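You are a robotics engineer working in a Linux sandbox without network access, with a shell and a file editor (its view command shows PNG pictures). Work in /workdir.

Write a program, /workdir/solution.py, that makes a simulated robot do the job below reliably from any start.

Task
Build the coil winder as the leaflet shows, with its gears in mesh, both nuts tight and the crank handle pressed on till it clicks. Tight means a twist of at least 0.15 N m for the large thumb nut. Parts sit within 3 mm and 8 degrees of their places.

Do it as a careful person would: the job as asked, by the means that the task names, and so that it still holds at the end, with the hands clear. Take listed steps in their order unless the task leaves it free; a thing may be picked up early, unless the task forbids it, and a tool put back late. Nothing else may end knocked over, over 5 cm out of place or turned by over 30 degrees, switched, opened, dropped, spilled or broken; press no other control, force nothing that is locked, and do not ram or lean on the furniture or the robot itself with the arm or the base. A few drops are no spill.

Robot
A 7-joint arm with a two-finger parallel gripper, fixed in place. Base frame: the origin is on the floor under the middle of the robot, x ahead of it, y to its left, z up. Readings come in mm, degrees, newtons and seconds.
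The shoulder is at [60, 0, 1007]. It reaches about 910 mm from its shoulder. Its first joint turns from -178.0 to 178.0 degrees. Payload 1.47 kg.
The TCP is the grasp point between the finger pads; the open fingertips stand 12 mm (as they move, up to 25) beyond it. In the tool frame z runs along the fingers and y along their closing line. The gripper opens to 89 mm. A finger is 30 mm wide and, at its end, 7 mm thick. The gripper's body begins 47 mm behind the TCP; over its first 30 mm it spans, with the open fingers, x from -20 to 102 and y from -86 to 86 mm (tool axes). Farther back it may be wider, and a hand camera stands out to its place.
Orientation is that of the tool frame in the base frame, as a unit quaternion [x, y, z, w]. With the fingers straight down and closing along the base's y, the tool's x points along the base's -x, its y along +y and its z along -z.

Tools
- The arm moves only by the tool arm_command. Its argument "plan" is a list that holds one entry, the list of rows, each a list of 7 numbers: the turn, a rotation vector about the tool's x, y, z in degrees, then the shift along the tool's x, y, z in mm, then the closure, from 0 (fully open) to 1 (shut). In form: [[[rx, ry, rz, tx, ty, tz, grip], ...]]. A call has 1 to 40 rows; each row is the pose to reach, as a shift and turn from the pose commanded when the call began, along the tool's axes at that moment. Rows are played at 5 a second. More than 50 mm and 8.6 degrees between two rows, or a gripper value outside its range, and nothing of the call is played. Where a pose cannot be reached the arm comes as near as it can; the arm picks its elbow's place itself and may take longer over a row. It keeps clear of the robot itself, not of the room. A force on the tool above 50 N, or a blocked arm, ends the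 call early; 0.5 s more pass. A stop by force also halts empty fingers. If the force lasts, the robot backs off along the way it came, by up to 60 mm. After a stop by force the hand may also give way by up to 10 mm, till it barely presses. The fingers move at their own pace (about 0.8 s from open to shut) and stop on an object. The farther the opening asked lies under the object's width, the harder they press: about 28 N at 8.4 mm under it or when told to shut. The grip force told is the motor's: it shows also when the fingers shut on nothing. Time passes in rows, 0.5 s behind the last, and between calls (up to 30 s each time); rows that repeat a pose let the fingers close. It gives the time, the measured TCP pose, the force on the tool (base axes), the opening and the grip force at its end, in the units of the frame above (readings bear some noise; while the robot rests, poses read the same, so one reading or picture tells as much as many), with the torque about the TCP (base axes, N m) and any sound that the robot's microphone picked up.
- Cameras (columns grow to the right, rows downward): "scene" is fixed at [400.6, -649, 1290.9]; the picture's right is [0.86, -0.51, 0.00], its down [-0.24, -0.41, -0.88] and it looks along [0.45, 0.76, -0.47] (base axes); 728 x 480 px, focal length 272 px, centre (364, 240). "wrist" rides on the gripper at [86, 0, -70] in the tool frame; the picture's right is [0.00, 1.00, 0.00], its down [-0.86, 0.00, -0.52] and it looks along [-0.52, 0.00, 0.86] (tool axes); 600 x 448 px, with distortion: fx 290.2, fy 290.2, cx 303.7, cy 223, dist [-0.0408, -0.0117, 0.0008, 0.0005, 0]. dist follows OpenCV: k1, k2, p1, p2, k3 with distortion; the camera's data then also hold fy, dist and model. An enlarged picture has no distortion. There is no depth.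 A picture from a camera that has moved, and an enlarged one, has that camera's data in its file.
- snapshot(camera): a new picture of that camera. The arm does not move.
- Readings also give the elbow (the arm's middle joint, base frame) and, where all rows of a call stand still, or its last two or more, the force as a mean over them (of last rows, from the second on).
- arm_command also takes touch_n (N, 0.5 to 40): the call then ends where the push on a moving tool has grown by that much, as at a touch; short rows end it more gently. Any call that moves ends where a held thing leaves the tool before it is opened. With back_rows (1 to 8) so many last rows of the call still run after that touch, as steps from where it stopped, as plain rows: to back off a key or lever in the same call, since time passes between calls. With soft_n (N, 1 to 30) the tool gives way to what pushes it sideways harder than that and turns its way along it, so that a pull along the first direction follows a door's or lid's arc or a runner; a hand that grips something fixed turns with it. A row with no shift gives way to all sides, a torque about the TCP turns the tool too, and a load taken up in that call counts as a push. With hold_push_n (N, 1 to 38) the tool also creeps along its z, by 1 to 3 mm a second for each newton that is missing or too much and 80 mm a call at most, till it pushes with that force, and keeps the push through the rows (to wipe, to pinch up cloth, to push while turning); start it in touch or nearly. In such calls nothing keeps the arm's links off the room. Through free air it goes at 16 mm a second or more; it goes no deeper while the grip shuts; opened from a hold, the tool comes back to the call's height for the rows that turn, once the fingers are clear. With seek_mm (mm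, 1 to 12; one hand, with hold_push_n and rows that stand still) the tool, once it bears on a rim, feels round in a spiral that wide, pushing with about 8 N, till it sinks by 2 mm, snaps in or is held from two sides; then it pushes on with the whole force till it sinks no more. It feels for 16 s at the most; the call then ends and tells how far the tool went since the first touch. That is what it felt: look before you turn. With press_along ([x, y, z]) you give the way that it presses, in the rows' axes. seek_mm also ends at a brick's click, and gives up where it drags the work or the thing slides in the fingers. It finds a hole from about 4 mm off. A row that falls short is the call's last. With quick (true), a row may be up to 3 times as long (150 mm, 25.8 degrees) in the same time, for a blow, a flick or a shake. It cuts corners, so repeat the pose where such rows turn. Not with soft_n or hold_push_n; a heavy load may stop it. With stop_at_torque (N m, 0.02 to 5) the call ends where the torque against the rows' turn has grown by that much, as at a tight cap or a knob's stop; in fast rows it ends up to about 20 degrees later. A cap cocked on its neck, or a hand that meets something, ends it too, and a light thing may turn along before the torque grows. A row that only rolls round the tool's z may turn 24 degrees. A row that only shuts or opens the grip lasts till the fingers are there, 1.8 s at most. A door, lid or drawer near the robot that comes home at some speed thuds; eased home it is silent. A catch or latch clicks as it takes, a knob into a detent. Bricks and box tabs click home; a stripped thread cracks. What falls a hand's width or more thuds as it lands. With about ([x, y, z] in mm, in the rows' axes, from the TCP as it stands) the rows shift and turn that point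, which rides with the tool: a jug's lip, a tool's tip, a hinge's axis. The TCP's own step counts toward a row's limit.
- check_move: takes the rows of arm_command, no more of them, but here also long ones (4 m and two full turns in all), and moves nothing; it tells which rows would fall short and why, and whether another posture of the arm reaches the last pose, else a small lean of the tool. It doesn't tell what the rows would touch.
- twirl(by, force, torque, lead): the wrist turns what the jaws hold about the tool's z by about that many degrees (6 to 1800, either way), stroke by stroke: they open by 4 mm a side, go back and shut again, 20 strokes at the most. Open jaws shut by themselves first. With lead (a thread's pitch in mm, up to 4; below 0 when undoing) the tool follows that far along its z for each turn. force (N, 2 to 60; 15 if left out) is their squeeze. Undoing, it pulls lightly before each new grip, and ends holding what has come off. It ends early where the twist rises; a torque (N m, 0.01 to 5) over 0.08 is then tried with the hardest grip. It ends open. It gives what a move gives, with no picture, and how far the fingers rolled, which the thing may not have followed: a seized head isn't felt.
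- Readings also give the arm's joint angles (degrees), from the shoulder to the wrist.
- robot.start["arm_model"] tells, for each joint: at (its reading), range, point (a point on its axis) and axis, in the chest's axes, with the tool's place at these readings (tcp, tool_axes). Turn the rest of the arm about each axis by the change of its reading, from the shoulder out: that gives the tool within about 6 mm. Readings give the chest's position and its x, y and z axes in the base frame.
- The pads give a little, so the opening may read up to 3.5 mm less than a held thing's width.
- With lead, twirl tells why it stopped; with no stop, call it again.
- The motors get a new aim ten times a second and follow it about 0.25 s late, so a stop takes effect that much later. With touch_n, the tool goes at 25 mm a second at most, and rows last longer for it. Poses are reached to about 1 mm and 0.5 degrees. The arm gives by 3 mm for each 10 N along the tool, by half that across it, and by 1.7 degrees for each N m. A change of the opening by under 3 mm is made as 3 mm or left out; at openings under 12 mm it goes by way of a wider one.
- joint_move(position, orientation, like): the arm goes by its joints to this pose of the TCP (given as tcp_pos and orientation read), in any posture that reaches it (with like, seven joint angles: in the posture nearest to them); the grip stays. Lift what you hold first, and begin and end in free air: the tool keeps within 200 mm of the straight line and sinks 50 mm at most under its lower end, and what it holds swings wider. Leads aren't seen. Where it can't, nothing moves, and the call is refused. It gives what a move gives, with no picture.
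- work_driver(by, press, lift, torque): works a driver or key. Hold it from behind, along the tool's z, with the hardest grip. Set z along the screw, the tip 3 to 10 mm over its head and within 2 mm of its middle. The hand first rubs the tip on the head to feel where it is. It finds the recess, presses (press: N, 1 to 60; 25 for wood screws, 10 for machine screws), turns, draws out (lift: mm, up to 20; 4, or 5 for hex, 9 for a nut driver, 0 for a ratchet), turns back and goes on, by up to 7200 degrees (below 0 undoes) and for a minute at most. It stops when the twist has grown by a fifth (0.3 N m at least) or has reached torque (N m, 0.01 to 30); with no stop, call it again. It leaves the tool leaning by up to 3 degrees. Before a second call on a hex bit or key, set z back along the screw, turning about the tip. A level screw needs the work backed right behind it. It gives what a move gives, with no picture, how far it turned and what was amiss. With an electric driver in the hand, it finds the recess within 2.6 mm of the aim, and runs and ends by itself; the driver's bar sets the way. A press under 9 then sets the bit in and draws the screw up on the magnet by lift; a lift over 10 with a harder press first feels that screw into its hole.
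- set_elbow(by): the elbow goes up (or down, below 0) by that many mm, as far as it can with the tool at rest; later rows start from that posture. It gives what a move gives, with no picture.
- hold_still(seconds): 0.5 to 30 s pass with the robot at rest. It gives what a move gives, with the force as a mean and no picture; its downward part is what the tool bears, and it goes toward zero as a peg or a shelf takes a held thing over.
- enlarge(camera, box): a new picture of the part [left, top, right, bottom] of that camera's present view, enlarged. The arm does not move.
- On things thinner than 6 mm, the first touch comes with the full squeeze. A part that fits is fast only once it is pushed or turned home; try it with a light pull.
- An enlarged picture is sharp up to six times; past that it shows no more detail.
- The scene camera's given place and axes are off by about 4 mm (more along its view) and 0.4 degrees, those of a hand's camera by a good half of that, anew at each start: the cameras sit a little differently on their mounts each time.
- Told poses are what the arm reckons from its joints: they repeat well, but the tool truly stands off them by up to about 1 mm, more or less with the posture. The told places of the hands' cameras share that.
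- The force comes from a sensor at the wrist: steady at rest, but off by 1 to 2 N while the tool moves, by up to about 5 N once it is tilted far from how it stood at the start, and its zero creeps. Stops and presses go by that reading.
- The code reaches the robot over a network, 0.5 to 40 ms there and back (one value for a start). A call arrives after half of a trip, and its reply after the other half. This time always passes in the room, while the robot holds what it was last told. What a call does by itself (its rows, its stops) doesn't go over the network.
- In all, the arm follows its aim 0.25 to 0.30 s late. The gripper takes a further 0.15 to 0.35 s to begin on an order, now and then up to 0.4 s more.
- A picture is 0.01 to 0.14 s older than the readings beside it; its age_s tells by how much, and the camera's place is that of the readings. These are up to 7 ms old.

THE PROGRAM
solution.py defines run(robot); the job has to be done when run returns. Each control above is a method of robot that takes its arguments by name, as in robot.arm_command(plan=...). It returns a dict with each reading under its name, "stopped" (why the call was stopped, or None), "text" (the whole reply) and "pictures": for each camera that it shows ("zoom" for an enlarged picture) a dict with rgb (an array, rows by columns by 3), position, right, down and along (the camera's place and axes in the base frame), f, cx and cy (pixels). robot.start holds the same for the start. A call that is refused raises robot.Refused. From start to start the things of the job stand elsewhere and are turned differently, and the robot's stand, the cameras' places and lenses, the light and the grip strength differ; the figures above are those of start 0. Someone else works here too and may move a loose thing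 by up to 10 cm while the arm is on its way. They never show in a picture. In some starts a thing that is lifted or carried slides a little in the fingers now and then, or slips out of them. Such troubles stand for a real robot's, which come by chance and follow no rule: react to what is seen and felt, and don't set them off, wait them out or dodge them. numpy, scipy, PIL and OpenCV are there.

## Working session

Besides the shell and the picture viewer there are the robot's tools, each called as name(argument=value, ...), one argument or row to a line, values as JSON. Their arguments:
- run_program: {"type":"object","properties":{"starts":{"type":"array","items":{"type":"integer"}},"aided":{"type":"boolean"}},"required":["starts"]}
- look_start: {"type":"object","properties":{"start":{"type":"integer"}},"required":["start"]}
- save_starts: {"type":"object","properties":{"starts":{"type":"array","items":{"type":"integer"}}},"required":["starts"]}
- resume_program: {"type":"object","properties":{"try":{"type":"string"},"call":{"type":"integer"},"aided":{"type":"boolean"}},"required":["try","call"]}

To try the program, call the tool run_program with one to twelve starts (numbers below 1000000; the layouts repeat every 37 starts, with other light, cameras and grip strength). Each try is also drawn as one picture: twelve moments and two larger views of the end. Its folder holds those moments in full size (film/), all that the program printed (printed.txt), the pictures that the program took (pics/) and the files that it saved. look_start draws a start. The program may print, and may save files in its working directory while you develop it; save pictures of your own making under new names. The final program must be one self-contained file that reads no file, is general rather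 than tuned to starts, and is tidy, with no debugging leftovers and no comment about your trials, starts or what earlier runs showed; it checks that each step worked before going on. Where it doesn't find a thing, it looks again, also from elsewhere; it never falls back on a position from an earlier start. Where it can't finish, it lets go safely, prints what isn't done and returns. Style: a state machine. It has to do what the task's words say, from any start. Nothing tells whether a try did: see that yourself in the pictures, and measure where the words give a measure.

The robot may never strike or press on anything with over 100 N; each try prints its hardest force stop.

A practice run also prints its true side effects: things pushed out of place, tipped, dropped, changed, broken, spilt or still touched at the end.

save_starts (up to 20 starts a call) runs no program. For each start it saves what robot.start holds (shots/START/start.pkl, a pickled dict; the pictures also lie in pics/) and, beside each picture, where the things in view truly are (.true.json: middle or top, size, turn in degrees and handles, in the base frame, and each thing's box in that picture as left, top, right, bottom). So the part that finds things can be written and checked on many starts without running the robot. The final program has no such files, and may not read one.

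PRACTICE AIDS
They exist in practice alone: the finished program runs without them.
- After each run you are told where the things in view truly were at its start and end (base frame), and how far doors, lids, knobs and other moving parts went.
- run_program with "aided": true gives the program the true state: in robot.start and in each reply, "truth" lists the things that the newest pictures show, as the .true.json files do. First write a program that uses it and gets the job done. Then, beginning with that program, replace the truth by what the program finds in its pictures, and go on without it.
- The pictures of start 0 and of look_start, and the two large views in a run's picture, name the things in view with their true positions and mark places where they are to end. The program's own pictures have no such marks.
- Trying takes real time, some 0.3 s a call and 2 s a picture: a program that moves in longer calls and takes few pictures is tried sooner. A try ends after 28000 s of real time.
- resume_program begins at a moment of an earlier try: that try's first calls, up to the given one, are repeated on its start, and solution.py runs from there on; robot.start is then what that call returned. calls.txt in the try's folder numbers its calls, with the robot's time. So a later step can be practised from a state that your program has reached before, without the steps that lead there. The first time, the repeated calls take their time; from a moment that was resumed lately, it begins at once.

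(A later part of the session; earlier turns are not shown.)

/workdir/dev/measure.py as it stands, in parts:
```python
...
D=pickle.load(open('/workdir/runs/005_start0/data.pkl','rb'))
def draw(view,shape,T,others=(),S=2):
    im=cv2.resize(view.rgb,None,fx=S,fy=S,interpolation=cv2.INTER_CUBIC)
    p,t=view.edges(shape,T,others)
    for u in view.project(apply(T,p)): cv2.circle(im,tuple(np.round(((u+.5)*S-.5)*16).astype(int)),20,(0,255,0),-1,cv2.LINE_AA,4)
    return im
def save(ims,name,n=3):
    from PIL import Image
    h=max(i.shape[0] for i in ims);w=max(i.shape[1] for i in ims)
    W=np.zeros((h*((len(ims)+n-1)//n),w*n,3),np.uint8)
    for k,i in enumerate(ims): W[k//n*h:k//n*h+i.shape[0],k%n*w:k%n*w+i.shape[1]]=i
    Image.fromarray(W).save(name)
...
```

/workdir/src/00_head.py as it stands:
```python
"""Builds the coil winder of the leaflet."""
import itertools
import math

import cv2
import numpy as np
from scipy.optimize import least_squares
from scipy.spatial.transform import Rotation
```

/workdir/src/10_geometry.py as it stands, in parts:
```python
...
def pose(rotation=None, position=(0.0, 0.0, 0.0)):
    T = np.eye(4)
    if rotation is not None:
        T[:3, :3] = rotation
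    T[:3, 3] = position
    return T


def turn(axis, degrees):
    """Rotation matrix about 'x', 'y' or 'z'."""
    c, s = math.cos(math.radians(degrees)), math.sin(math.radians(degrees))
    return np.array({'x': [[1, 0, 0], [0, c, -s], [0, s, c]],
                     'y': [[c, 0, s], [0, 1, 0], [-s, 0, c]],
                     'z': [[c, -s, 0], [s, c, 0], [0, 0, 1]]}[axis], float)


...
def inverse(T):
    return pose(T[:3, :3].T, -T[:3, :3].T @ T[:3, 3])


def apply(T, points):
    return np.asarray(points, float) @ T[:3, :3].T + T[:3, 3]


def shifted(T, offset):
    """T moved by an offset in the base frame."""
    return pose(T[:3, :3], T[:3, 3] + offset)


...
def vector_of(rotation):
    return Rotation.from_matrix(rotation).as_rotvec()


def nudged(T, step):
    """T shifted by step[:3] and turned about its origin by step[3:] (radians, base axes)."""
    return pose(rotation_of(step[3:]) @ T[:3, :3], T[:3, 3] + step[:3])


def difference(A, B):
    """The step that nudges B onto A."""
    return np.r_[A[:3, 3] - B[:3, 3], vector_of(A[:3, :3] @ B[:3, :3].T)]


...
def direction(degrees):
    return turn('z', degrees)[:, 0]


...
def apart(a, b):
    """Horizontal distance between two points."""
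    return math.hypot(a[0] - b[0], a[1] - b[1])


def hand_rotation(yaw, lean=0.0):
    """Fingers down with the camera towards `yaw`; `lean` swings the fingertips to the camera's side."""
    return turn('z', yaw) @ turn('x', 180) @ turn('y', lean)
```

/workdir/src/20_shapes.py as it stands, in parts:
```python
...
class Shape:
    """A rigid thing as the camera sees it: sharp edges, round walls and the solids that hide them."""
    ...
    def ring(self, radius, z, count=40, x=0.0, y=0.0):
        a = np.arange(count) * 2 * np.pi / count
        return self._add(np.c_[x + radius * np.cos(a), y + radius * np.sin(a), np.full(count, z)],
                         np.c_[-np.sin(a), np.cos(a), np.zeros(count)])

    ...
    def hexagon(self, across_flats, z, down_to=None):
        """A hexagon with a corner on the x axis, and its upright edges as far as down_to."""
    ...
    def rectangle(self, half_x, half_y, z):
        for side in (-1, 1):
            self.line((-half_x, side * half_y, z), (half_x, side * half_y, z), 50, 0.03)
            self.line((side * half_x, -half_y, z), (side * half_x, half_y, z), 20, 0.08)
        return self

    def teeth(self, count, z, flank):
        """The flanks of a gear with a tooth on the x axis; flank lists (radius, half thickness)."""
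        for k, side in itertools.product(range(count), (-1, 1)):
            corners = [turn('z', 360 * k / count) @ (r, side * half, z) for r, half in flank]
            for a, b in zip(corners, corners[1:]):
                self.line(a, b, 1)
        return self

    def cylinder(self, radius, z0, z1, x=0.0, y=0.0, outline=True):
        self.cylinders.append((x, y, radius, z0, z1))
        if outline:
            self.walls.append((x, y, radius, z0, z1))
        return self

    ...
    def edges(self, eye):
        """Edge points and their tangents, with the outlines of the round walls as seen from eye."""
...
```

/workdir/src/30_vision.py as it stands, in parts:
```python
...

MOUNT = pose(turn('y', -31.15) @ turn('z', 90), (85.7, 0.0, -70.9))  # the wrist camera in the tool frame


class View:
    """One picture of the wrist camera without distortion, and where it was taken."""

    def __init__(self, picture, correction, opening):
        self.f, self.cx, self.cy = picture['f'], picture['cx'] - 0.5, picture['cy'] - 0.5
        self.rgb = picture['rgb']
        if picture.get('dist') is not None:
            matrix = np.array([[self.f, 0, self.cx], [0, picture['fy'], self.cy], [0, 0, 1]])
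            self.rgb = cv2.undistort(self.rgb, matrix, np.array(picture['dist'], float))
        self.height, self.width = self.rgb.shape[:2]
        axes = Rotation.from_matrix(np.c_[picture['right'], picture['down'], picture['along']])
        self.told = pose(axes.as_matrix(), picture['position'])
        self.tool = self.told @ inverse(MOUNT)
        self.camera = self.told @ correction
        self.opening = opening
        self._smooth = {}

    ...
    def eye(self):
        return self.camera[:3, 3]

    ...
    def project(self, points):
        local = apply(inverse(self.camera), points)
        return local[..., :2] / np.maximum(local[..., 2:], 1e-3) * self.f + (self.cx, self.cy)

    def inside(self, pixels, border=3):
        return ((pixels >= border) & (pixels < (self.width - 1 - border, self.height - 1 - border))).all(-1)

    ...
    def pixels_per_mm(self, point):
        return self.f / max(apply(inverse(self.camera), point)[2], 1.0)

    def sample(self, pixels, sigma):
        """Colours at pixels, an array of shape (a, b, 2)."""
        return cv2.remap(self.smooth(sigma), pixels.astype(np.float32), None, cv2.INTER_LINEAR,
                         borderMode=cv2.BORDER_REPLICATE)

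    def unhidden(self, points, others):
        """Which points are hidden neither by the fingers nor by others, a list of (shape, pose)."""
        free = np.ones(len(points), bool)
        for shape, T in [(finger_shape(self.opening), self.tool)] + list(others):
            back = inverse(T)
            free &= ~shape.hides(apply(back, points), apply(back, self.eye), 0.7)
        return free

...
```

View /tmp/m2.png

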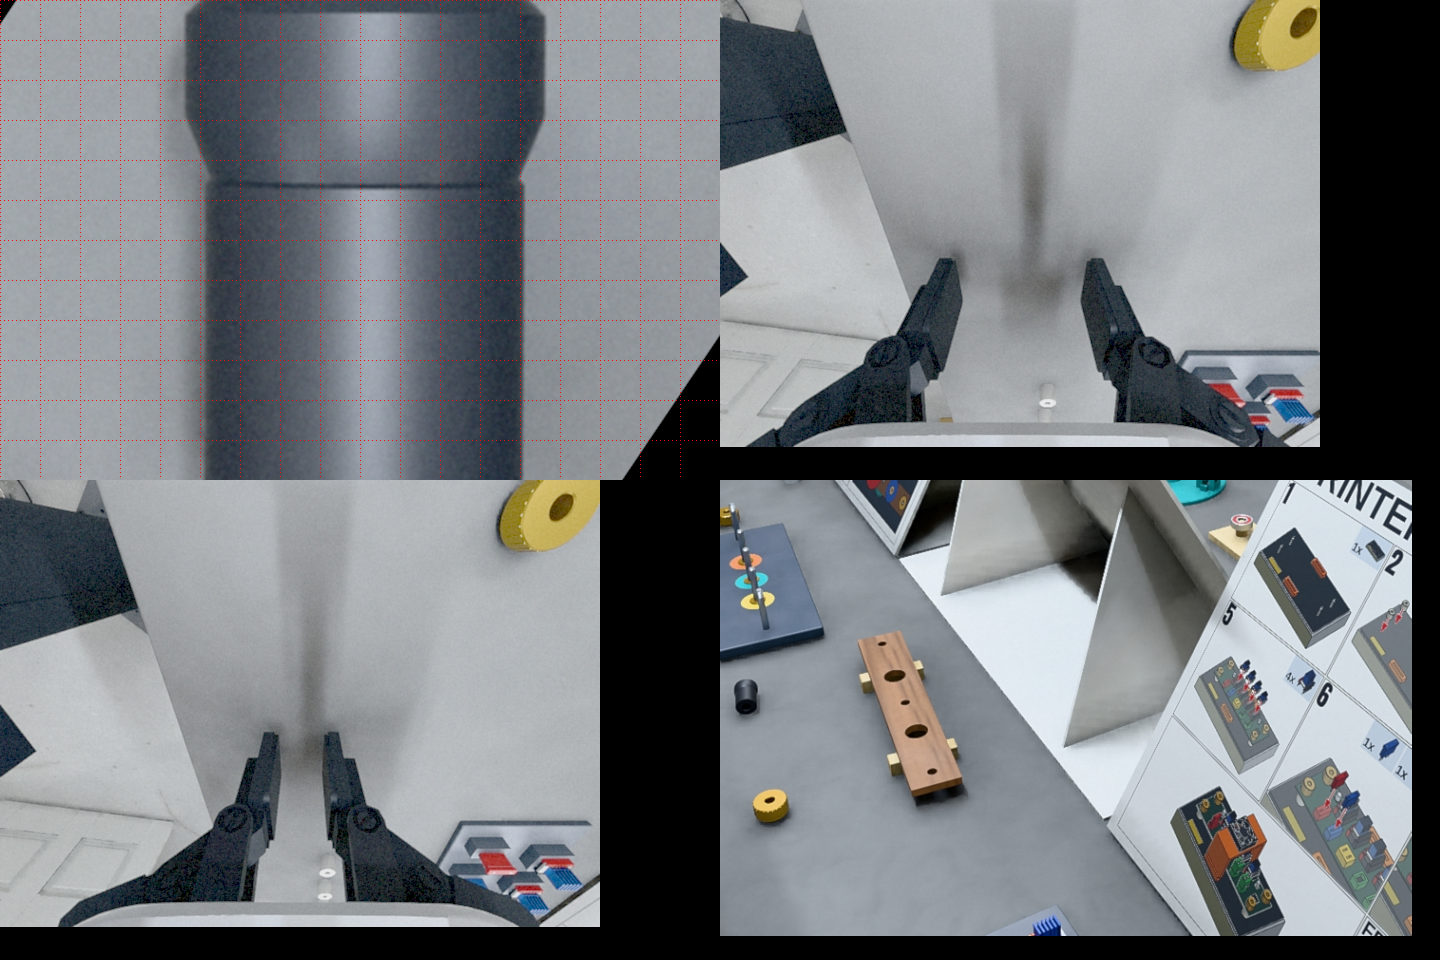

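```bash
cd /workdir
cat > /tmp/t.py <<'E'
exec(open('/workdir/dev/measure.py').read())
L=[]
for k,p in D.items():
    v=View(p,np.eye(4),0); T=pose(Rotation.from_quat(p['q']).as_matrix(),p['tcp']); L.append(difference(inverse(T)@v.told,MOUNT))
L=np.array(L)*[1,1,1,57.3,57.3,57.3]; np.set_printoptions(precision=3); print(L.mean(0),L.std(0))
E
python3 /tmp/t.py
cat > src/25_parts.py <<'E'
# ---------------------------------------------------------------- the kit (mm; origins at the middle of the foot)

BENCH_Z = 730.0
BENCH_DEPTH = 345.0  # from the leaflets' feet to the front edge
LEAFLET_TOP = 1000.0
AXLE = 38.43  # from one gear pin to the next
STUD = 88.1  # from the middle of the base to a stud
CRANK = 20.0  # from the middle of the wheel to its pin
BIG_FLANK = ((23.6, 1.66), (25.0, 1.66), (26.5, 1.22), (28.0, 0.6))
SMALL_FLANK = ((10.2, 1.6), (11.0, 1.7), (12.3, 1.45), (13.6, 0.6))


def base_shape():
    """The orange pin is on the -x side."""
    shape = Shape().box((-106, -45, 0), (106, 45, 12))
    for x in (-AXLE, 0.0, AXLE):
        shape.ring(14.2, 12, 48, x).ring(6.9, 13, 24, x).cylinder(3, 13, 45, x)
        shape.ring(3, 44.8, 16, x).ring(2, 45.8, 16, x)
    for x in (-STUD, STUD):
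        shape.ring(3, 12, 16, x).cylinder(3, 12, 44, x).cylinder(2.6, 44, 50.5, x, outline=False)
        shape.ring(2, 50.7, 24, x)
    return shape


def gear_shape(teeth, z, keyed):
    """A gear's upper face; without keyed, only what looks the same however it is turned."""
    flank, root = (BIG_FLANK, 23.5) if teeth == 26 else (SMALL_FLANK, 9.5)
    shape = Shape().cylinder(flank[-1][0], z - 10, z, outline=False)
    if not keyed:
        return shape.ring(root, z, 60).ring(flank[-1][0] - 0.6, z, 30)
    if teeth == 26:
        for k in range(6):
            shape.ring(3.5, z, 14, *(16 * direction(60 * k)[:2]))
    return shape.teeth(teeth, z, flank)


def shaft_gear_shape(teeth, shoulder, keyed=True):
    top = shoulder + 12
    shape = gear_shape(teeth, 10, keyed).cylinder(8, 10, shoulder - 0.5).cylinder(6, shoulder, top, outline=False)
    shape.ring(8, 10).ring(8, shoulder - 0.6).ring(3.08, top, 32)
    return shape.hexagon(12.08, top, shoulder) if keyed else shape.ring(6.4, top, 24)


def double_gear_shape(keyed=True):
    return gear_shape(26, 22, keyed).ring(3.08, 22, 32).cylinder(13.7, 0, 12, outline=False)


def riser_shape():
    return Shape().ring(7.6, 12).ring(3.55, 12, 24).ring(8, 11.55).ring(8, 0).cylinder(8, 0, 11.6)


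def pillar_shape():
    return Shape().ring(9, 26, 48).ring(3.25, 26, 24).ring(9, 0.3).cylinder(9, 0, 26)


def nut_shape():
    shape = Shape().ring(10.9, 13, 48).ring(3.3, 13, 24).ring(11.45, 12.5).ring(11.45, 3.3)
    return shape.cylinder(11.45, 3.2, 12.6).cylinder(9, 0, 3.2, outline=False)


def plate_shape():
    shape = Shape().box((-102, -18, 0), (102, 18, 6)).rectangle(102, 18, 6).ring(3.55, 6, 24)
    for side in (-1, 1):
        shape.ring(8.55, 6, 40, side * AXLE).ring(3.55, 6, 24, side * STUD)
    return shape


def wheel_shape(keyed=True):
    shape = Shape().ring(28, 12, 60).ring(29, 11, 60).ring(29, 0.3, 60).cylinder(29, 0, 11)
    shape.cylinder(28, 11, 12, outline=False)
    if not keyed:
        return shape.ring(6.6, 12, 24)
    return shape.hexagon(12.45, 12).ring(2, 26, 20, CRANK).ring(3, 12, 16, CRANK).cylinder(3, 12, 25, CRANK)


def bobbin_shape(keyed=True):
    shape = Shape().cylinder(12, 3, 29).ring(12, 3)
    for z in (0, 29):
        shape.ring(19, z, 48).ring(19, z + 3, 48).cylinder(19, z, z + 3)
    return shape.hexagon(12.45, 32) if keyed else shape.ring(6.6, 32, 24)


def handle_shape():
    shape = Shape().cylinder(8, 0, 16.3).cylinder(9, 19.6, 24.7).cylinder(7.8, 16.3, 19.6, outline=False)
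    return shape.cylinder(6.5, 24.7, 27, outline=False).ring(8, 0).ring(9, 24.7).ring(6.6, 27).ring(8, 16.3)


class Kind:
    """A sort of part.

    period is its symmetry about its axis in degrees (0 if round); the fingers take it across
    `width`, between the heights in `band`; `hue` is its colour in degrees.
    """

    def __init__(self, name, build, radius, height, width, band, hue, period=0):
        self.name, self.radius, self.height, self.width = name, radius, height, width
        self.band, self.hue, self.period = band, hue, period
        self.shape = build()
        self.rough = build(keyed=False) if period and name != 'plate' else self.shape


ORANGE = Kind('orange gear', functools.partial(shaft_gear_shape, 26, 32.5), 28, 44.5, 16, (15, 32), 22, 180)
TEAL = Kind('teal gear', double_gear_shape, 28, 22, 55.7, (10.5, 22), 180, 180)
YELLOW = Kind('yellow gear', functools.partial(shaft_gear_shape, 12, 20.5), 13.7, 32.5, 16, (11.5, 20), 50, 60)
RISER = Kind('riser', riser_shape, 8, 12, 16, (2, 12), 262)
PILLAR = Kind('pillar', pillar_shape, 9, 26, 18, (8, 26), 'white')
PLATE = Kind('plate', plate_shape, 104, 6, 36, (-1, 6), 22, 180)
NUT = Kind('nut', nut_shape, 11.5, 13, 23, (3, 13), 43)
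WHEEL = Kind('wheel', wheel_shape, 29, 26, 58, (1.8, 11), 357, 360)
BOBBIN = Kind('bobbin', bobbin_shape, 19, 32, 38, (1.5, 32), 220, 60)
HANDLE = Kind('handle', handle_shape, 9, 27, 17, (5, 25), 'black')
BASE = base_shape()

# ---------------------------------------------------------------- the hand

FULL_OPENING = 88.8


def tip_reach(opening):
    """How far the fingertips stand beyond the TCP."""
    return 24.9 - 54 + math.sqrt(54 ** 2 - (opening / 2 - 10) ** 2)


@functools.lru_cache(maxsize=None)
def finger_shape(opening):
    shape, tip, half = Shape(), tip_reach(opening), opening / 2
    for width, thickness, start, end in ((15, 7, 0, 20), (15, 14, 20, 40), (18, 30, 40, 56), (20, 46, 56, 100)):
        shape.box((-width, half, tip - end), (width, half + thickness, tip - start))
        shape.box((-width, -half - thickness, tip - end), (width, -half, tip - start))
    return shape.box((-35, -70, -110), (35, 70, -50))
E
sed -i 's/^import itertools/import functools\nimport itertools/' src/00_head.py
cat > src/50_arm.py <<'E'
# ---------------------------------------------------------------- the arm


class Setback(Exception):
    """A step did not work out."""


class Arm:
    """Moves the hand and takes pictures, in terms of poses in the base frame."""

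    def __init__(self, robot):
        self.robot = robot
        self.correction = np.eye(4)
        self.grip = 1 - robot.start['gripper_width'] / FULL_OPENING
        self._take(robot.start)

    def _take(self, reply):
        self.reply = reply
        self.opening = float(reply['gripper_width'])
        self.picture = reply.get('pictures', {}).get('wrist')
        self.tool = pose(Rotation.from_quat(reply['orientation']).as_matrix(), reply['tcp_pos'])
        if self.picture is not None:
            self.tool = told_pose(self.picture) @ inverse(MOUNT)
        return reply

    @property
    def force(self):
        return np.array(self.reply.get('mean force', self.reply['force']), float)

    @property
    def clicked(self):
        return 'click' in self.reply['text']

    def view(self):
        """The wrist camera's whole picture."""
        if self.picture is None:
            self.picture = self.robot.snapshot(camera='wrist')['pictures']['wrist']
        return View(self.picture, self.correction, round(self.opening))

    def zoom(self, centre, radius):
        """An enlarged picture of the ball of this radius about centre."""
        whole = self.view()
        middle = whole.project(centre)
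        half = np.array([1.34, 1.0]) * max(37.0, radius * whole.pixels_per_mm(centre))
        size = np.array([whole.width, whole.height], float)
        half = np.minimum(half, size / 2)
        middle = np.clip(middle, half, size - half)
        box = [int(round(v)) for v in np.r_[middle - half, middle + half]]
        picture = self.robot.enlarge(camera='wrist', box=box)['pictures']['zoom']
        return View(picture, self.correction, whole.opening)

    def rows(self, poses):
        steps = [inverse(self.tool) @ T for T in poses]
        grip = float(np.clip(self.grip, 0, 1))
        return [[*np.degrees(vector_of(S[:3, :3])).tolist(), *S[:3, 3].tolist(), grip] for S in steps]

    def play(self, poses, **options):
        """Goes through the poses; returns why it stopped early, or None."""
        for first in range(0, len(poses), 40):
            reply = self._take(self.robot.arm_command(plan=[self.rows(poses[first:first + 40])], **options))
            if reply['stopped']:
                return reply['stopped']
        return None

    def line(self, goal, start=None, mm=30.0, degrees=6.5, eased=True):
        """Poses along the straight way to goal, at most mm and degrees apart."""
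        start = self.tool if start is None else start
        step = difference(goal, start)
        length = max(np.linalg.norm(step[:3]) / mm, math.degrees(np.linalg.norm(step[3:])) / degrees)
        count = max(1, math.ceil(length * (1.3 if eased else 1.0)))
        share = np.arange(1, count + 1) / count
        if eased:
            share = (share + (1 - np.cos(np.pi * share)) / 2) / 2
        return [nudged(start, step * s) for s in share]

    def move(self, *goals, **options):
        """Straight from goal to goal through free air."""
        poses, start = [], self.tool
        for goal in goals:
            poses += self.line(goal, start, **options)
            start = goal
        stopped = self.play(poses)
        if stopped:
            raise Setback(f'the arm stopped on its way: {stopped}')

    def settle(self, goal, mm=0.25, degrees=0.15):
        """Moves to goal and takes out what is left of the error."""
        for _ in range(4):
            error = difference(goal, self.tool)
            if np.linalg.norm(error[:3]) < mm and math.degrees(np.linalg.norm(error[3:])) < degrees:
                return
            self.move(goal, mm=15.0)

    def feel(self, goal, newtons, mm=4.0):
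        """Goes towards goal until it touches something; returns whether it did."""
        return self.play(self.line(goal, mm=mm, eased=False), touch_n=newtons) is not None

    def open_to(self, opening):
        self.grip = 1 - min(opening, FULL_OPENING) / FULL_OPENING
        self.play([self.tool] * 2)

    def shut(self):
        self.grip = 1.0
        self.play([self.tool] * 2)

    def jump(self, goal, like):
        """Goes by the joints, to the posture nearest to like."""
        self._take(self.robot.joint_move(position=goal[:3, 3].tolist(), like=[float(a) for a in like],
                                         orientation=Rotation.from_matrix(goal[:3, :3]).as_quat().tolist()))
E
python3 - <<'E'
s=open('/workdir/src/30_vision.py').read()
s=s.replace("""        axes = Rotation.from_matrix(np.c_[picture['right'], picture['down'], picture['along']])
        self.told = pose(axes.as_matrix(), picture['position'])
""","""        self.told = told_pose(picture)
""").replace("""class View:""","""def told_pose(picture):
    axes = Rotation.from_matrix(np.c_[picture['right'], picture['down'], picture['along']])
    return pose(axes.as_matrix(), picture['position'])


class View:""")
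open('/workdir/src/30_vision.py','w').write(s)
E
cat > dev/build.sh <<'E'
#!/bin/bash
# build.sh [extra.py ...]: concatenates src into solution.py (extras are appended and may override run)
cd /workdir
python3 - "$@" <<'P'
import sys,glob
fs=sorted(glob.glob('src/*.py'))+sys.argv[1:]
parts=[open(f).read().strip('\n') for f in fs]
open('solution.py','w').write('\n\n\n'.join(parts)+'\n')
P
python3 -m py_compile solution.py && wc -l solution.py
E
chmod +x dev/build.sh
cat > dev/x_survey.py <<'E'
import pickle
def run(robot):
    arm=Arm(robot); out=[]
    arm.move(shifted(arm.tool,(1090-arm.tool[2,3])*UP))
    S=np.array([60.,0,0])
    def P(r,az,lean): return pose(hand_rotation(az,lean),S+r*direction(az)+1045*UP)
    arm.jump(shifted(P(470,-10,15),45*UP),[-10,0,0,110,0,55,0])
    print(arm.reply['joint angles'])
    for r,az,lean in ((470,-10,15),(470,35,15),(470,80,15),(660,88,20),(660,58,20),(660,25,20),(660,-10,20)):
        arm.move(P(r,az,lean)); print(arm.reply['joint angles'],difference(P(r,az,lean),arm.tool).round(3))
        out.append(arm.picture)
    print(robot.check_move(plan=[arm.rows([P(900,0,0),P(400,0,0)])]))
    pickle.dump(out,open('survey.pkl','wb'))
E
dev/build.sh dev/x_survey.py
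```

```text
[-0.042 -0.034  0.126 -0.015  0.027  0.009] [0.182 0.163 0.192 0.058 0.051 0.05 ]
610 solution.py
```

run_program(
  starts=[5,19],
)

```text
start 5: the program ran to its end; ended at 27 s after 10 calls; force stops 0; side effects: none; picture: runs/007_start5/film.png
truly, at the start (base frame, mm): winder base middle [580.0, 352.0, 755.0], turned 153.0 degrees; orange crank gear middle [385.0, 549.0, 752.0], turned 37.0 degrees; teal double gear middle [298.0, 595.0, 741.0], turned -47.0 degrees; purple riser middle [334.0, 421.0, 736.0], turned 171.0 degrees; yellow spindle gear middle [408.0, 262.0, 746.0], turned -20.0 degrees; walnut top plate middle [782.0, 209.0, 745.0], turned -42.0 degrees; white pillar middle [521.0, 266.0, 743.0], turned -65.0 degrees; white pillar middle [431.0, 355.0, 743.0], turned -110.0 degrees; red hand wheel middle [748.0, -24.0, 743.0], turned -29.0 degrees; blue bobbin middle [531.0, 117.0, 746.0], turned 135.0 degrees; large thumb nut middle [629.0, 86.0, 737.0], turned 55.0 degrees; large thumb nut middle [694.0, 149.0, 737.0], turned 33.0 degrees; black crank handle middle [661.0, 11.0, 739.0], turned 14.0 degrees
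truly, at the end (base frame, mm): winder base middle [580.0, 352.0, 755.0], turned 153.0 degrees; orange crank gear middle [385.0, 549.0, 752.0], turned 37.0 degrees; teal double gear middle [298.0, 595.0, 741.0], turned -47.0 degrees; yellow spindle gear middle [408.0, 262.0, 746.0], turned -20.0 degrees; walnut top plate middle [782.0, 209.0, 745.0], turned -42.0 degrees; white pillar middle [521.0, 266.0, 743.0], turned -65.0 degrees; white pillar middle [431.0, 355.0, 743.0], turned -110.0 degrees; red hand wheel middle [748.0, -24.0, 743.0], turned -29.0 degrees; blue bobbin middle [531.0, 117.0, 746.0], turned 135.0 degrees; large thumb nut middle [629.0, 86.0, 737.0], turned 55.0 degrees; large thumb nut middle [694.0, 149.0, 737.0], turned 33.0 degrees; black crank handle middle [661.0, 11.0, 739.0], turned 14.0 degrees; nylon standoff middle [866.0, -131.0, 736.0], turned -45.0 degrees; nylon standoff middle [898.0, -162.0, 736.0], turned -45.0 degrees; red fuse middle [926.0, -22.0, 747.0], turned -45.0 degrees; nylon standoff middle [930.0, -194.0, 736.0], turned -45.0 degrees
[-9.0, -13.6, -1.0, 115.6, 0.0, 63.2, 0.3]
[-8.9, -13.2, -0.9, 122.6, -0.5, 55.5, 0.0] [-0.84   0.085 -0.4    0.005  0.001 -0.008]
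[13.5, -13.8, 19.5, 122.3, 6.1, 56.0, -4.3] [-0.999 -0.319  0.4    0.    -0.001  0.007]
[36.6, -17.9, 38.9, 122.7, 14.5, 56.7, -10.9] [ 1.015e+00  8.600e-01  9.000e-01 -4.000e-03  5.000e-03 -1.000e-03]
[53.4, 27.4, 45.5, 82.4, -23.8, 59.1, 13.1] [-0.466  0.098  0.8    0.009 -0.004 -0.004]
[29.7, 24.2, 36.2, 83.8, -18.0, 56.9, 10.3] [8.470e-01 1.212e+00 3.000e-01 0.000e+00 0.000e+00 1.000e-03]
[7.0, 22.1, 22.4, 83.9, -9.9, 55.7, 5.5] [ 0.063  0.528  0.8   -0.008 -0.003 -0.003]
[-17.2, 20.5, 8.9, 84.3, -4.2, 55.4, 2.6] [ 1.873e+00  9.200e-02 -1.700e+00  1.000e-03  2.000e-03  5.000e-03]
{'stopped': None, 'text': 'would fall short: row 1, 2 (row 1: the arm is stretched; short by 193.0 mm and 16.0 degrees; another posture of the arm reaches the last pose)', 'would fall short': 'row 1, 2 (row 1: the arm is stretched; short by 193.0 mm and 16.0 degrees; another posture of the arm reaches the last pose)', 'pictures': {}}

start 19: the program ran to its end; ended at 27 s after 10 calls; force stops 0; side effects: none; picture: runs/007_start19/film.png
truly, at the start (base frame, mm): winder base middle [627.0, 260.0, 755.0], turned -83.0 degrees; orange crank gear middle [539.0, 553.0, 752.0], turned 90.0 degrees; teal double gear middle [551.0, 451.0, 741.0], turned 26.0 degrees; purple riser middle [593.0, 521.0, 736.0], turned 50.0 degrees; yellow spindle gear middle [436.0, 333.0, 746.0], turned -120.0 degrees; walnut top plate middle [657.0, 3.0, 745.0], turned -88.0 degrees; white pillar middle [528.0, 200.0, 743.0], turned 130.0 degrees; white pillar middle [429.0, 593.0, 743.0], turned -129.0 degrees; red hand wheel middle [489.0, 135.0, 743.0], turned 96.0 degrees; blue bobbin middle [426.0, 36.0, 746.0], turned 76.0 degrees; large thumb nut middle [584.0, -51.0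, 737.0], turned -79.0 degrees; large thumb nut middle [523.0, 299.0, 737.0], turned -4.0 degrees; black crank handle middle [478.0, 216.0, 739.0], turned -101.0 degrees; nylon standoff middle [470.0, -305.0, 736.0], turned -90.0 degrees; red fuse middle [589.0, -270.0, 747.0], turned -90.0 degrees; nylon standoff middle [470.0, -350.0, 736.0], turned -90.0 degrees
truly, at the end (base frame, mm): winder base middle [627.0, 260.0, 755.0], turned -83.0 degrees; orange crank gear middle [539.0, 553.0, 752.0], turned 90.0 degrees; teal double gear middle [551.0, 451.0, 741.0], turned 26.0 degrees; purple riser middle [593.0, 521.0, 736.0], turned 50.0 degrees; yellow spindle gear middle [436.0, 333.0, 746.0], turned -120.0 degrees; walnut top plate middle [657.0, 3.0, 745.0], turned -88.0 degrees; white pillar middle [528.0, 200.0, 743.0], turned 130.0 degrees; white pillar middle [429.0, 593.0, 743.0], turned -129.0 degrees; red hand wheel middle [489.0, 135.0, 743.0], turned 96.0 degrees; blue bobbin middle [426.0, 36.0, 746.0], turned 76.0 degrees; large thumb nut middle [584.0, -51.0, 737.0], turned -79.0 degrees; large thumb nut middle [523.0, 299.0, 737.0], turned -4.0 degrees; black crank handle middle [478.0, 216.0, 739.0], turned -101.0 degrees; turntable leaflet middle [821.0, 15.0, 863.0], turned 90.0 degrees; plate rest middle [657.0, 3.0, 736.0], turned -88.0 degrees; stepper driver middle [641.0, -284.0, 749.0], turned -90.0 degrees
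[-10.6, -13.8, 0.4, 115.8, 0.3, 62.7, -0.3]
[-10.5, -13.2, 0.5, 122.5, 0.3, 55.9, -0.1] [ 0.56  -0.715  0.4   -0.003 -0.004  0.001]
[12.1, -14.1, 21.0, 122.4, 6.2, 56.0, -4.8] [-0.299 -0.619  0.1    0.006  0.003 -0.001]
[35.2, -17.8, 39.9, 122.1, 15.0, 57.4, -11.2] [ 0.615  0.26  -0.5    0.001 -0.002  0.001]
[52.7, 27.2, 46.3, 83.1, -24.7, 58.4, 14.1] [-0.666 -0.002 -0.7   -0.004  0.002  0.003]
[30.5, 24.6, 35.1, 83.1, -17.1, 57.1, 9.4] [-0.453 -0.388  1.1   -0.002 -0.007 -0.005]
[5.7, 22.1, 24.2, 83.8, -11.5, 56.1, 6.8] [ 0.563  1.028 -1.5   -0.002  0.     0.004]
[-16.2, 20.9, 7.8, 83.7, -3.8, 55.5, 2.1] [-2.27e-01 -2.08e-01 -1.50e+00  2.00e-03  2.00e-03 -1.00e-03]
{'stopped': None, 'text': 'would fall short: row 1, 2 (row 1: the arm is stretched; short by 193.0 mm and 16.0 degrees; another posture of the arm reaches the last pose)', 'would fall short': 'row 1, 2 (row 1: the arm is stretched; short by 193.0 mm and 16.0 degrees; another posture of the arm reaches the last pose)', 'pictures': {}}
```

```bash
cd /workdir
cat > dev/lib.py <<'E'
import glob,pickle,json,sys,re
for f in sorted(glob.glob('/workdir/src/*.py')): exec(compile(open(f).read(),f,'exec'))
from PIL import Image
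np.set_printoptions(precision=2,suppress=True,linewidth=160)
def draw(view,shape,T,others=(),S=1,im=None):
    if im is None: im=cv2.resize(view.rgb,None,fx=S,fy=S,interpolation=cv2.INTER_CUBIC)
    p,t=view.edges(shape,T,others)
    for u in view.project(apply(T,p)): cv2.circle(im,tuple(np.round(((u+.5)*S-.5)*16).astype(int)),16,(0,255,0),-1,cv2.LINE_AA,4)
    return im
def save(ims,name,n=3):
    h=max(i.shape[0] for i in ims);w=max(i.shape[1] for i in ims)
    W=np.zeros((h*((len(ims)+n-1)//n),w*n,3),np.uint8)
    for k,i in enumerate(ims): W[k//n*h:k//n*h+i.shape[0],k%n*w:k%n*w+i.shape[1]]=i
    Image.fromarray(W).save(name)
def loadpic(path):
    d=json.load(open(path[:-4]+'.json')); d={k:(np.array(v) if isinstance(v,list) else v) for k,v in d.items()}
    d['rgb']=np.array(Image.open(path).convert('RGB')); return d
def truth(s):
    t={}
    for c in('scene','wrist'):
        for th in json.load(open(f'/workdir/shots/{s%37}/pics/000_{c}.true.json'))['things']: t[(th['name'],tuple(th['centre']))]=th
    return list(t.values())
E
cat > /tmp/t.py <<'E'
exec(open('/workdir/dev/lib.py').read())
ims=[]
for s in (5,19):
    V=[View(p,np.eye(4),89) for p in pickle.load(open(f'/workdir/runs/007_start{s}/survey.pkl','rb'))]
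    g=np.stack(np.meshgrid(np.arange(900,-400,-2.),np.arange(1000,0,-2.)),-1)[...,::-1]
    P=np.concatenate([g,np.full(g.shape[:2]+(1,),730.)],-1)
    out=np.zeros(g.shape[:2]+(3,),np.uint8); best=np.full(g.shape[:2],1e9)
    for v in V:
        px=v.project(P); ok=v.inside(px)&v.unhidden(P.reshape(-1,3),[]).reshape(g.shape[:2]); d=np.linalg.norm(P-v.eye,axis=-1)
        m=ok&(d<best); best[m]=d[m]; out[m]=v.sample(px,.5)[m]
    ims.append(out)
save(ims,'/tmp/m.png',2)
E
python3 /tmp/t.py && echo ok
```

```text
Traceback (most recent call last):
  File "/tmp/t.py", line 4, in <module>
    V=[View(p,np.eye(4),89) for p in pickle.load(open(f'/workdir/runs/007_start{s}/survey.pkl','rb'))]
       ~~~~^^^^^^^^^^^^^^^^
  File "/workdir/src/30_vision.py", line 15, in __init__
    self.f, self.cx, self.cy = picture['f'], picture['cx'] - 0.5, picture['cy'] - 0.5
                               ~~~~~~~^^^^^
TypeError: 'NoneType' object is not subscriptable
```

View /tmp/m.png

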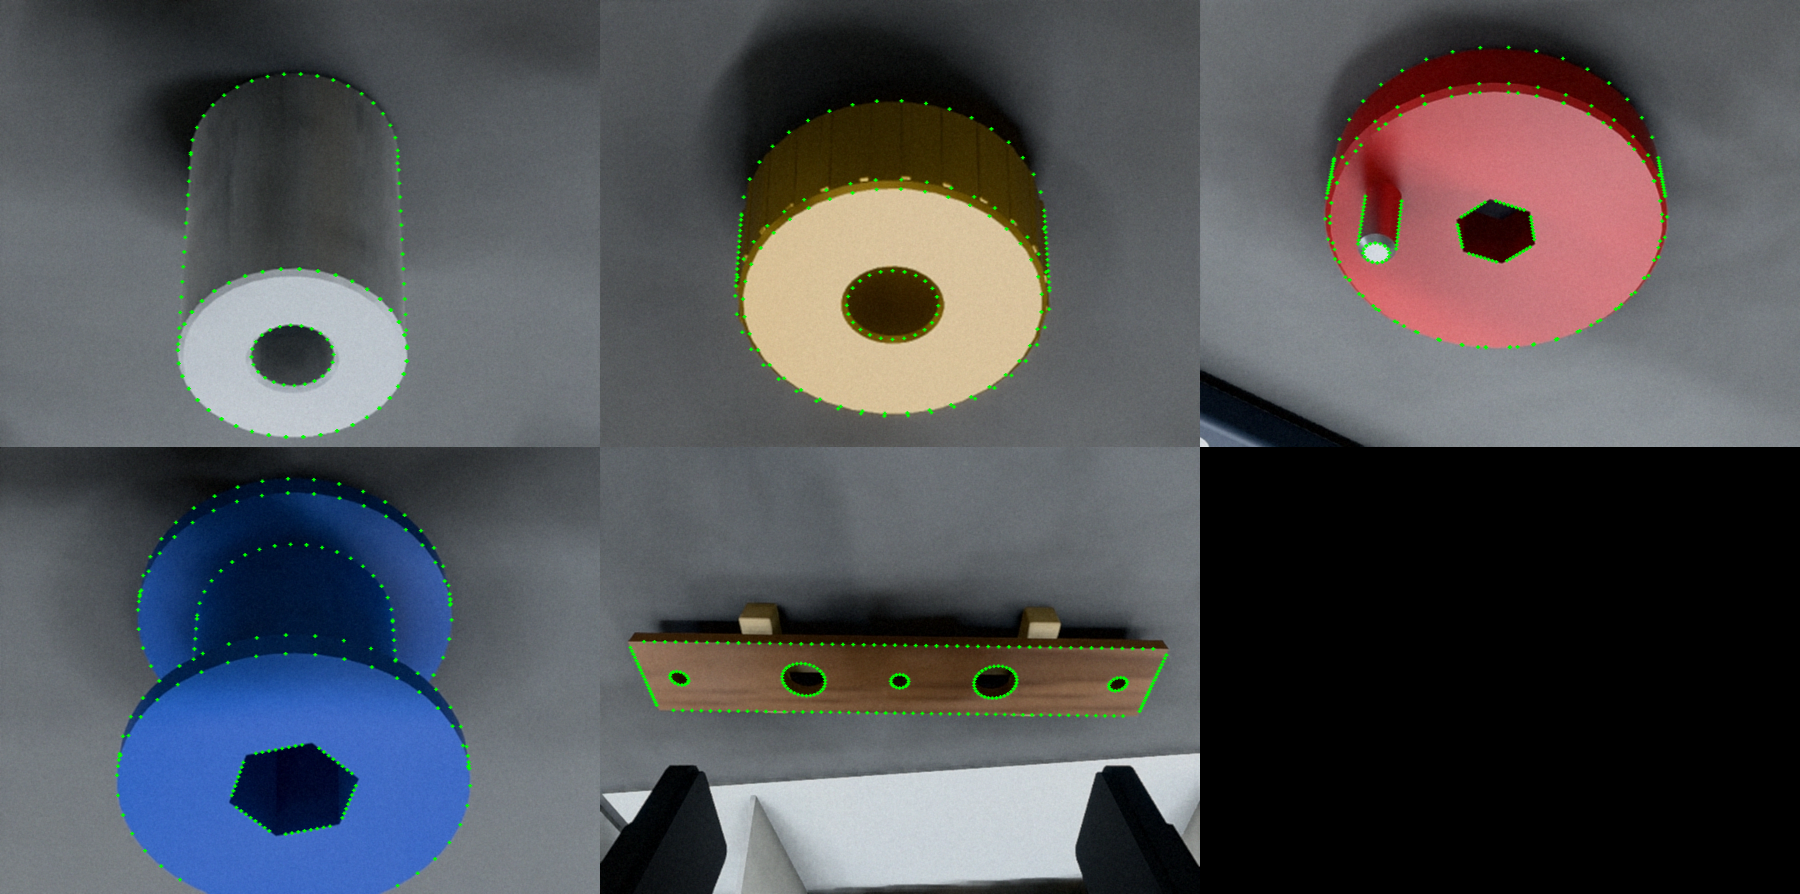

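```bash
cd /workdir; grep -o "'pictures'.*" runs/006_start0/printed.txt | head -2; ls runs/007_start5/pics; python3 - <<'E'
s=open('/workdir/src/50_arm.py').read()
s=s.replace("""        if self.picture is not None:
            self.tool = told_pose(self.picture) @ inverse(MOUNT)
""","")
open('/workdir/src/50_arm.py','w').write(s)
s=open('/workdir/src/30_vision.py').read()
s=s.replace("turn('y', -31.15) @ turn('z', 90), (85.7, 0.0, -70.9))","turn('y', -31.12) @ turn('z', 90), (85.7, 0.0, -70.8))")
open('/workdir/src/30_vision.py','w').write(s)
s=open('/workdir/src/25_parts.py').read()
s=s.replace("Shape().ring(9, 26, 48).ring(3.25, 26, 24).ring(9, 0.3).cylinder(9, 0, 26)","Shape().ring(8.6, 26, 48).ring(9, 25.6, 48).ring(3.2, 25.6, 24).ring(9, 0.4).cylinder(9, 0, 25.6)")
s=s.replace("ring(3.3, 13, 24).ring(11.45, 12.5)","ring(3.6, 13, 24).ring(11.45, 12.5)")
open('/workdir/src/25_parts.py','w').write(s)
E
sed -i "s/; print(arm.reply\['joint angles'\],difference.*//; s/out.append(arm.picture)/arm.view(); out.append(arm.picture)/; /check_move/d; /^    print(arm.reply/d" dev/x_survey.py; dev/build.sh dev/x_survey.py
```

```text
'pictures'] [] 0.3904438018798828
000_scene.json
000_scene.png
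000_wrist.json
000_wrist.png
606 solution.py
```

run_program(
  starts=[5,19,11,2],
)

```text
start 5: the program ran to its end; ended at 27 s after 16 calls; force stops 0; side effects: none; picture: runs/008_start5/film.png
truly, at the start (base frame, mm): winder base middle [580.0, 352.0, 755.0], turned 153.0 degrees; orange crank gear middle [385.0, 549.0, 752.0], turned 37.0 degrees; teal double gear middle [298.0, 595.0, 741.0], turned -47.0 degrees; purple riser middle [334.0, 421.0, 736.0], turned 171.0 degrees; yellow spindle gear middle [408.0, 262.0, 746.0], turned -20.0 degrees; walnut top plate middle [782.0, 209.0, 745.0], turned -42.0 degrees; white pillar middle [521.0, 266.0, 743.0], turned -65.0 degrees; white pillar middle [431.0, 355.0, 743.0], turned -110.0 degrees; red hand wheel middle [748.0, -24.0, 743.0], turned -29.0 degrees; blue bobbin middle [531.0, 117.0, 746.0], turned 135.0 degrees; large thumb nut middle [629.0, 86.0, 737.0], turned 55.0 degrees; large thumb nut middle [694.0, 149.0, 737.0], turned 33.0 degrees; black crank handle middle [661.0, 11.0, 739.0], turned 14.0 degrees
truly, at the end (base frame, mm): winder base middle [580.0, 352.0, 755.0], turned 153.0 degrees; orange crank gear middle [385.0, 549.0, 752.0], turned 37.0 degrees; teal double gear middle [298.0, 595.0, 741.0], turned -47.0 degrees; yellow spindle gear middle [408.0, 262.0, 746.0], turned -20.0 degrees; walnut top plate middle [782.0, 209.0, 745.0], turned -42.0 degrees; white pillar middle [521.0, 266.0, 743.0], turned -65.0 degrees; white pillar middle [431.0, 355.0, 743.0], turned -110.0 degrees; red hand wheel middle [748.0, -24.0, 743.0], turned -29.0 degrees; blue bobbin middle [531.0, 117.0, 746.0], turned 135.0 degrees; large thumb nut middle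 [629.0, 86.0, 737.0], turned 55.0 degrees; large thumb nut middle [694.0, 149.0, 737.0], turned 33.0 degrees; black crank handle middle [661.0, 11.0, 739.0], turned 14.0 degrees; nylon standoff middle [866.0, -131.0, 736.0], turned -45.0 degrees; nylon standoff middle [898.0, -162.0, 736.0], turned -45.0 degrees; red fuse middle [926.0, -22.0, 747.0], turned -45.0 degrees; nylon standoff middle [930.0, -194.0, 736.0], turned -45.0 degrees

start 19: the program ran to its end; ended at 27 s after 16 calls; force stops 0; side effects: none; picture: runs/008_start19/film.png
truly, at the start (base frame, mm): winder base middle [627.0, 260.0, 755.0], turned -83.0 degrees; orange crank gear middle [539.0, 553.0, 752.0], turned 90.0 degrees; teal double gear middle [551.0, 451.0, 741.0], turned 26.0 degrees; purple riser middle [593.0, 521.0, 736.0], turned 50.0 degrees; yellow spindle gear middle [436.0, 333.0, 746.0], turned -120.0 degrees; walnut top plate middle [657.0, 3.0, 745.0], turned -88.0 degrees; white pillar middle [528.0, 200.0, 743.0], turned 130.0 degrees; white pillar middle [429.0, 593.0, 743.0], turned -129.0 degrees; red hand wheel middle [489.0, 135.0, 743.0], turned 96.0 degrees; blue bobbin middle [426.0, 36.0, 746.0], turned 76.0 degrees; large thumb nut middle [584.0, -51.0, 737.0], turned -79.0 degrees; large thumb nut middle [523.0, 299.0, 737.0], turned -4.0 degrees; black crank handle middle [478.0, 216.0, 739.0], turned -101.0 degrees; nylon standoff middle [470.0, -305.0, 736.0], turned -90.0 degrees; red fuse middle [589.0, -270.0, 747.0], turned -90.0 degrees; nylon standoff middle [470.0, -350.0, 736.0], turned -90.0 degrees
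truly, at the end (base frame, mm): winder base middle [627.0, 260.0, 755.0], turned -83.0 degrees; orange crank gear middle [539.0, 553.0, 752.0], turned 90.0 degrees; teal double gear middle [551.0, 451.0, 741.0], turned 26.0 degrees; purple riser middle [593.0, 521.0, 736.0], turned 50.0 degrees; yellow spindle gear middle [436.0, 333.0, 746.0], turned -120.0 degrees; walnut top plate middle [657.0, 3.0, 745.0], turned -88.0 degrees; white pillar middle [528.0, 200.0, 743.0], turned 130.0 degrees; white pillar middle [429.0, 593.0, 743.0], turned -129.0 degrees; red hand wheel middle [489.0, 135.0, 743.0], turned 96.0 degrees; blue bobbin middle [426.0, 36.0, 746.0], turned 76.0 degrees; large thumb nut middle [584.0, -51.0, 737.0], turned -79.0 degrees; large thumb nut middle [523.0, 299.0, 737.0], turned -4.0 degrees; black crank handle middle [478.0, 216.0, 739.0], turned -101.0 degrees; turntable leaflet middle [821.0, 15.0, 863.0], turned 90.0 degrees; plate rest middle [657.0, 3.0, 736.0], turned -88.0 degrees; stepper driver middle [641.0, -284.0, 749.0], turned -90.0 degrees

start 11: the program ran to its end; ended at 27 s after 16 calls; force stops 0; side effects: none; picture: runs/008_start11/film.png
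truly, at the start (base frame, mm): winder base middle [415.0, 447.0, 755.0], turned -55.0 degrees; orange crank gear middle [177.0, 493.0, 752.0], turned 169.0 degrees; teal double gear middle [283.0, 387.0, 741.0], turned 14.0 degrees; purple riser middle [258.0, 583.0, 736.0], turned 115.0 degrees; yellow spindle gear middle [545.0, 343.0, 746.0], turned 138.0 degrees; walnut top plate middle [734.0, 195.0, 745.0], turned -56.0 degrees; white pillar middle [519.0, 300.0, 743.0], turned 72.0 degrees; white pillar middle [287.0, 650.0, 743.0], turned -91.0 degrees; red hand wheel middle [546.0, 152.0, 743.0], turned 111.0 degrees; blue bobbin middle [668.0, 27.0, 746.0], turned -171.0 degrees; large thumb nut middle [576.0, 250.0, 737.0], turned 70.0 degrees; large thumb nut middle [734.0, 84.0, 737.0], turned 68.0 degrees; black crank handle middle [448.0, 230.0, 739.0], turned 42.0 degrees; winder leaflet middle [515.0, 643.0, 863.0], turned -45.0 degrees
truly, at the end (base frame, mm): winder base middle [415.0, 447.0, 755.0], turned -55.0 degrees; orange crank gear middle [177.0, 493.0, 752.0], turned 169.0 degrees; teal double gear middle [283.0, 387.0, 741.0], turned 14.0 degrees; yellow spindle gear middle [545.0, 343.0, 746.0], turned 138.0 degrees; walnut top plate middle [734.0, 195.0, 745.0], turned -56.0 degrees; white pillar middle [519.0, 300.0, 743.0], turned 72.0 degrees; red hand wheel middle [546.0, 152.0, 743.0], turned 111.0 degrees; blue bobbin middle [668.0, 27.0, 746.0], turned -171.0 degrees; large thumb nut middle [576.0, 250.0, 737.0], turned 70.0 degrees; large thumb nut middle [734.0, 84.0, 737.0], turned 68.0 degrees; black crank handle middle [448.0, 230.0, 739.0], turned 42.0 degrees; nylon standoff middle [796.0, -131.0, 736.0], turned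 -45.0 degrees; nylon standoff middle [827.0, -162.0, 736.0], turned -45.0 degrees; red fuse middle [855.0, -22.0, 747.0], turned -45.0 degrees; blue fuse middle [883.0, -50.0, 747.0], turned -45.0 degrees; nylon standoff middle [859.0, -194.0, 736.0], turned -45.0 degrees

start 2: the program ran to its end; ended at 27 s after 16 calls; force stops 0; side effects: none; picture: runs/008_start2/film.png
truly, at the start (base frame, mm): winder base middle [568.0, 217.0, 755.0], turned -96.0 degrees; orange crank gear middle [490.0, 407.0, 752.0], turned -112.0 degrees; teal double gear middle [601.0, 541.0, 741.0], turned -33.0 degrees; purple riser middle [365.0, 396.0, 736.0], turned 142.0 degrees; yellow spindle gear middle [407.0, 272.0, 746.0], turned 169.0 degrees; walnut top plate middle [597.0, -22.0, 745.0], turned -81.0 degrees; white pillar middle [450.0, 99.0, 743.0], turned -8.0 degrees; white pillar middle [411.0, 533.0, 743.0], turned 82.0 degrees; red hand wheel middle [498.0, -87.0, 743.0], turned 30.0 degrees; blue bobbin middle [390.0, -179.0, 746.0], turned -79.0 degrees; large thumb nut middle [452.0, 192.0, 737.0], turned 28.0 degrees; large thumb nut middle [414.0, -72.0, 737.0], turned 174.0 degrees; black crank handle middle [500.0, -3.0, 739.0], turned -127.0 degrees
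truly, at the end (base frame, mm): winder base middle [568.0, 217.0, 755.0], turned -96.0 degrees; orange crank gear middle [490.0, 407.0, 752.0], turned -112.0 degrees; teal double gear middle [601.0, 541.0, 741.0], turned -33.0 degrees; yellow spindle gear middle [407.0, 272.0, 746.0], turned 169.0 degrees; walnut top plate middle [597.0, -22.0, 745.0], turned -81.0 degrees; white pillar middle [450.0, 99.0, 743.0], turned -8.0 degrees; white pillar middle [411.0, 533.0, 743.0], turned 82.0 degrees; red hand wheel middle [498.0, -87.0, 743.0], turned 30.0 degrees; blue bobbin middle [390.0, -179.0, 746.0], turned -79.0 degrees; large thumb nut middle [452.0, 192.0, 737.0], turned 28.0 degrees; large thumb nut middle [414.0, -72.0, 737.0], turned 174.0 degrees; black crank handle middle [500.0, -3.0, 739.0], turned -127.0 degrees; turntable leaflet middle [771.0, -35.0, 863.0], turned 90.0 degrees; plate rest middle [597.0, -22.0, 736.0], turned -81.0 degrees; stepper driver middle [591.0, -334.0, 749.0], turned -90.0 degrees; red fuse middle [539.0, -320.0, 747.0], turned -90.0 degrees
```

```bash
cd /workdir; sed -i 's/007_start/008_start/' /tmp/t.py; rm -f /tmp/m.png; python3 /tmp/t.py && echo ok
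```

```text
ok
```

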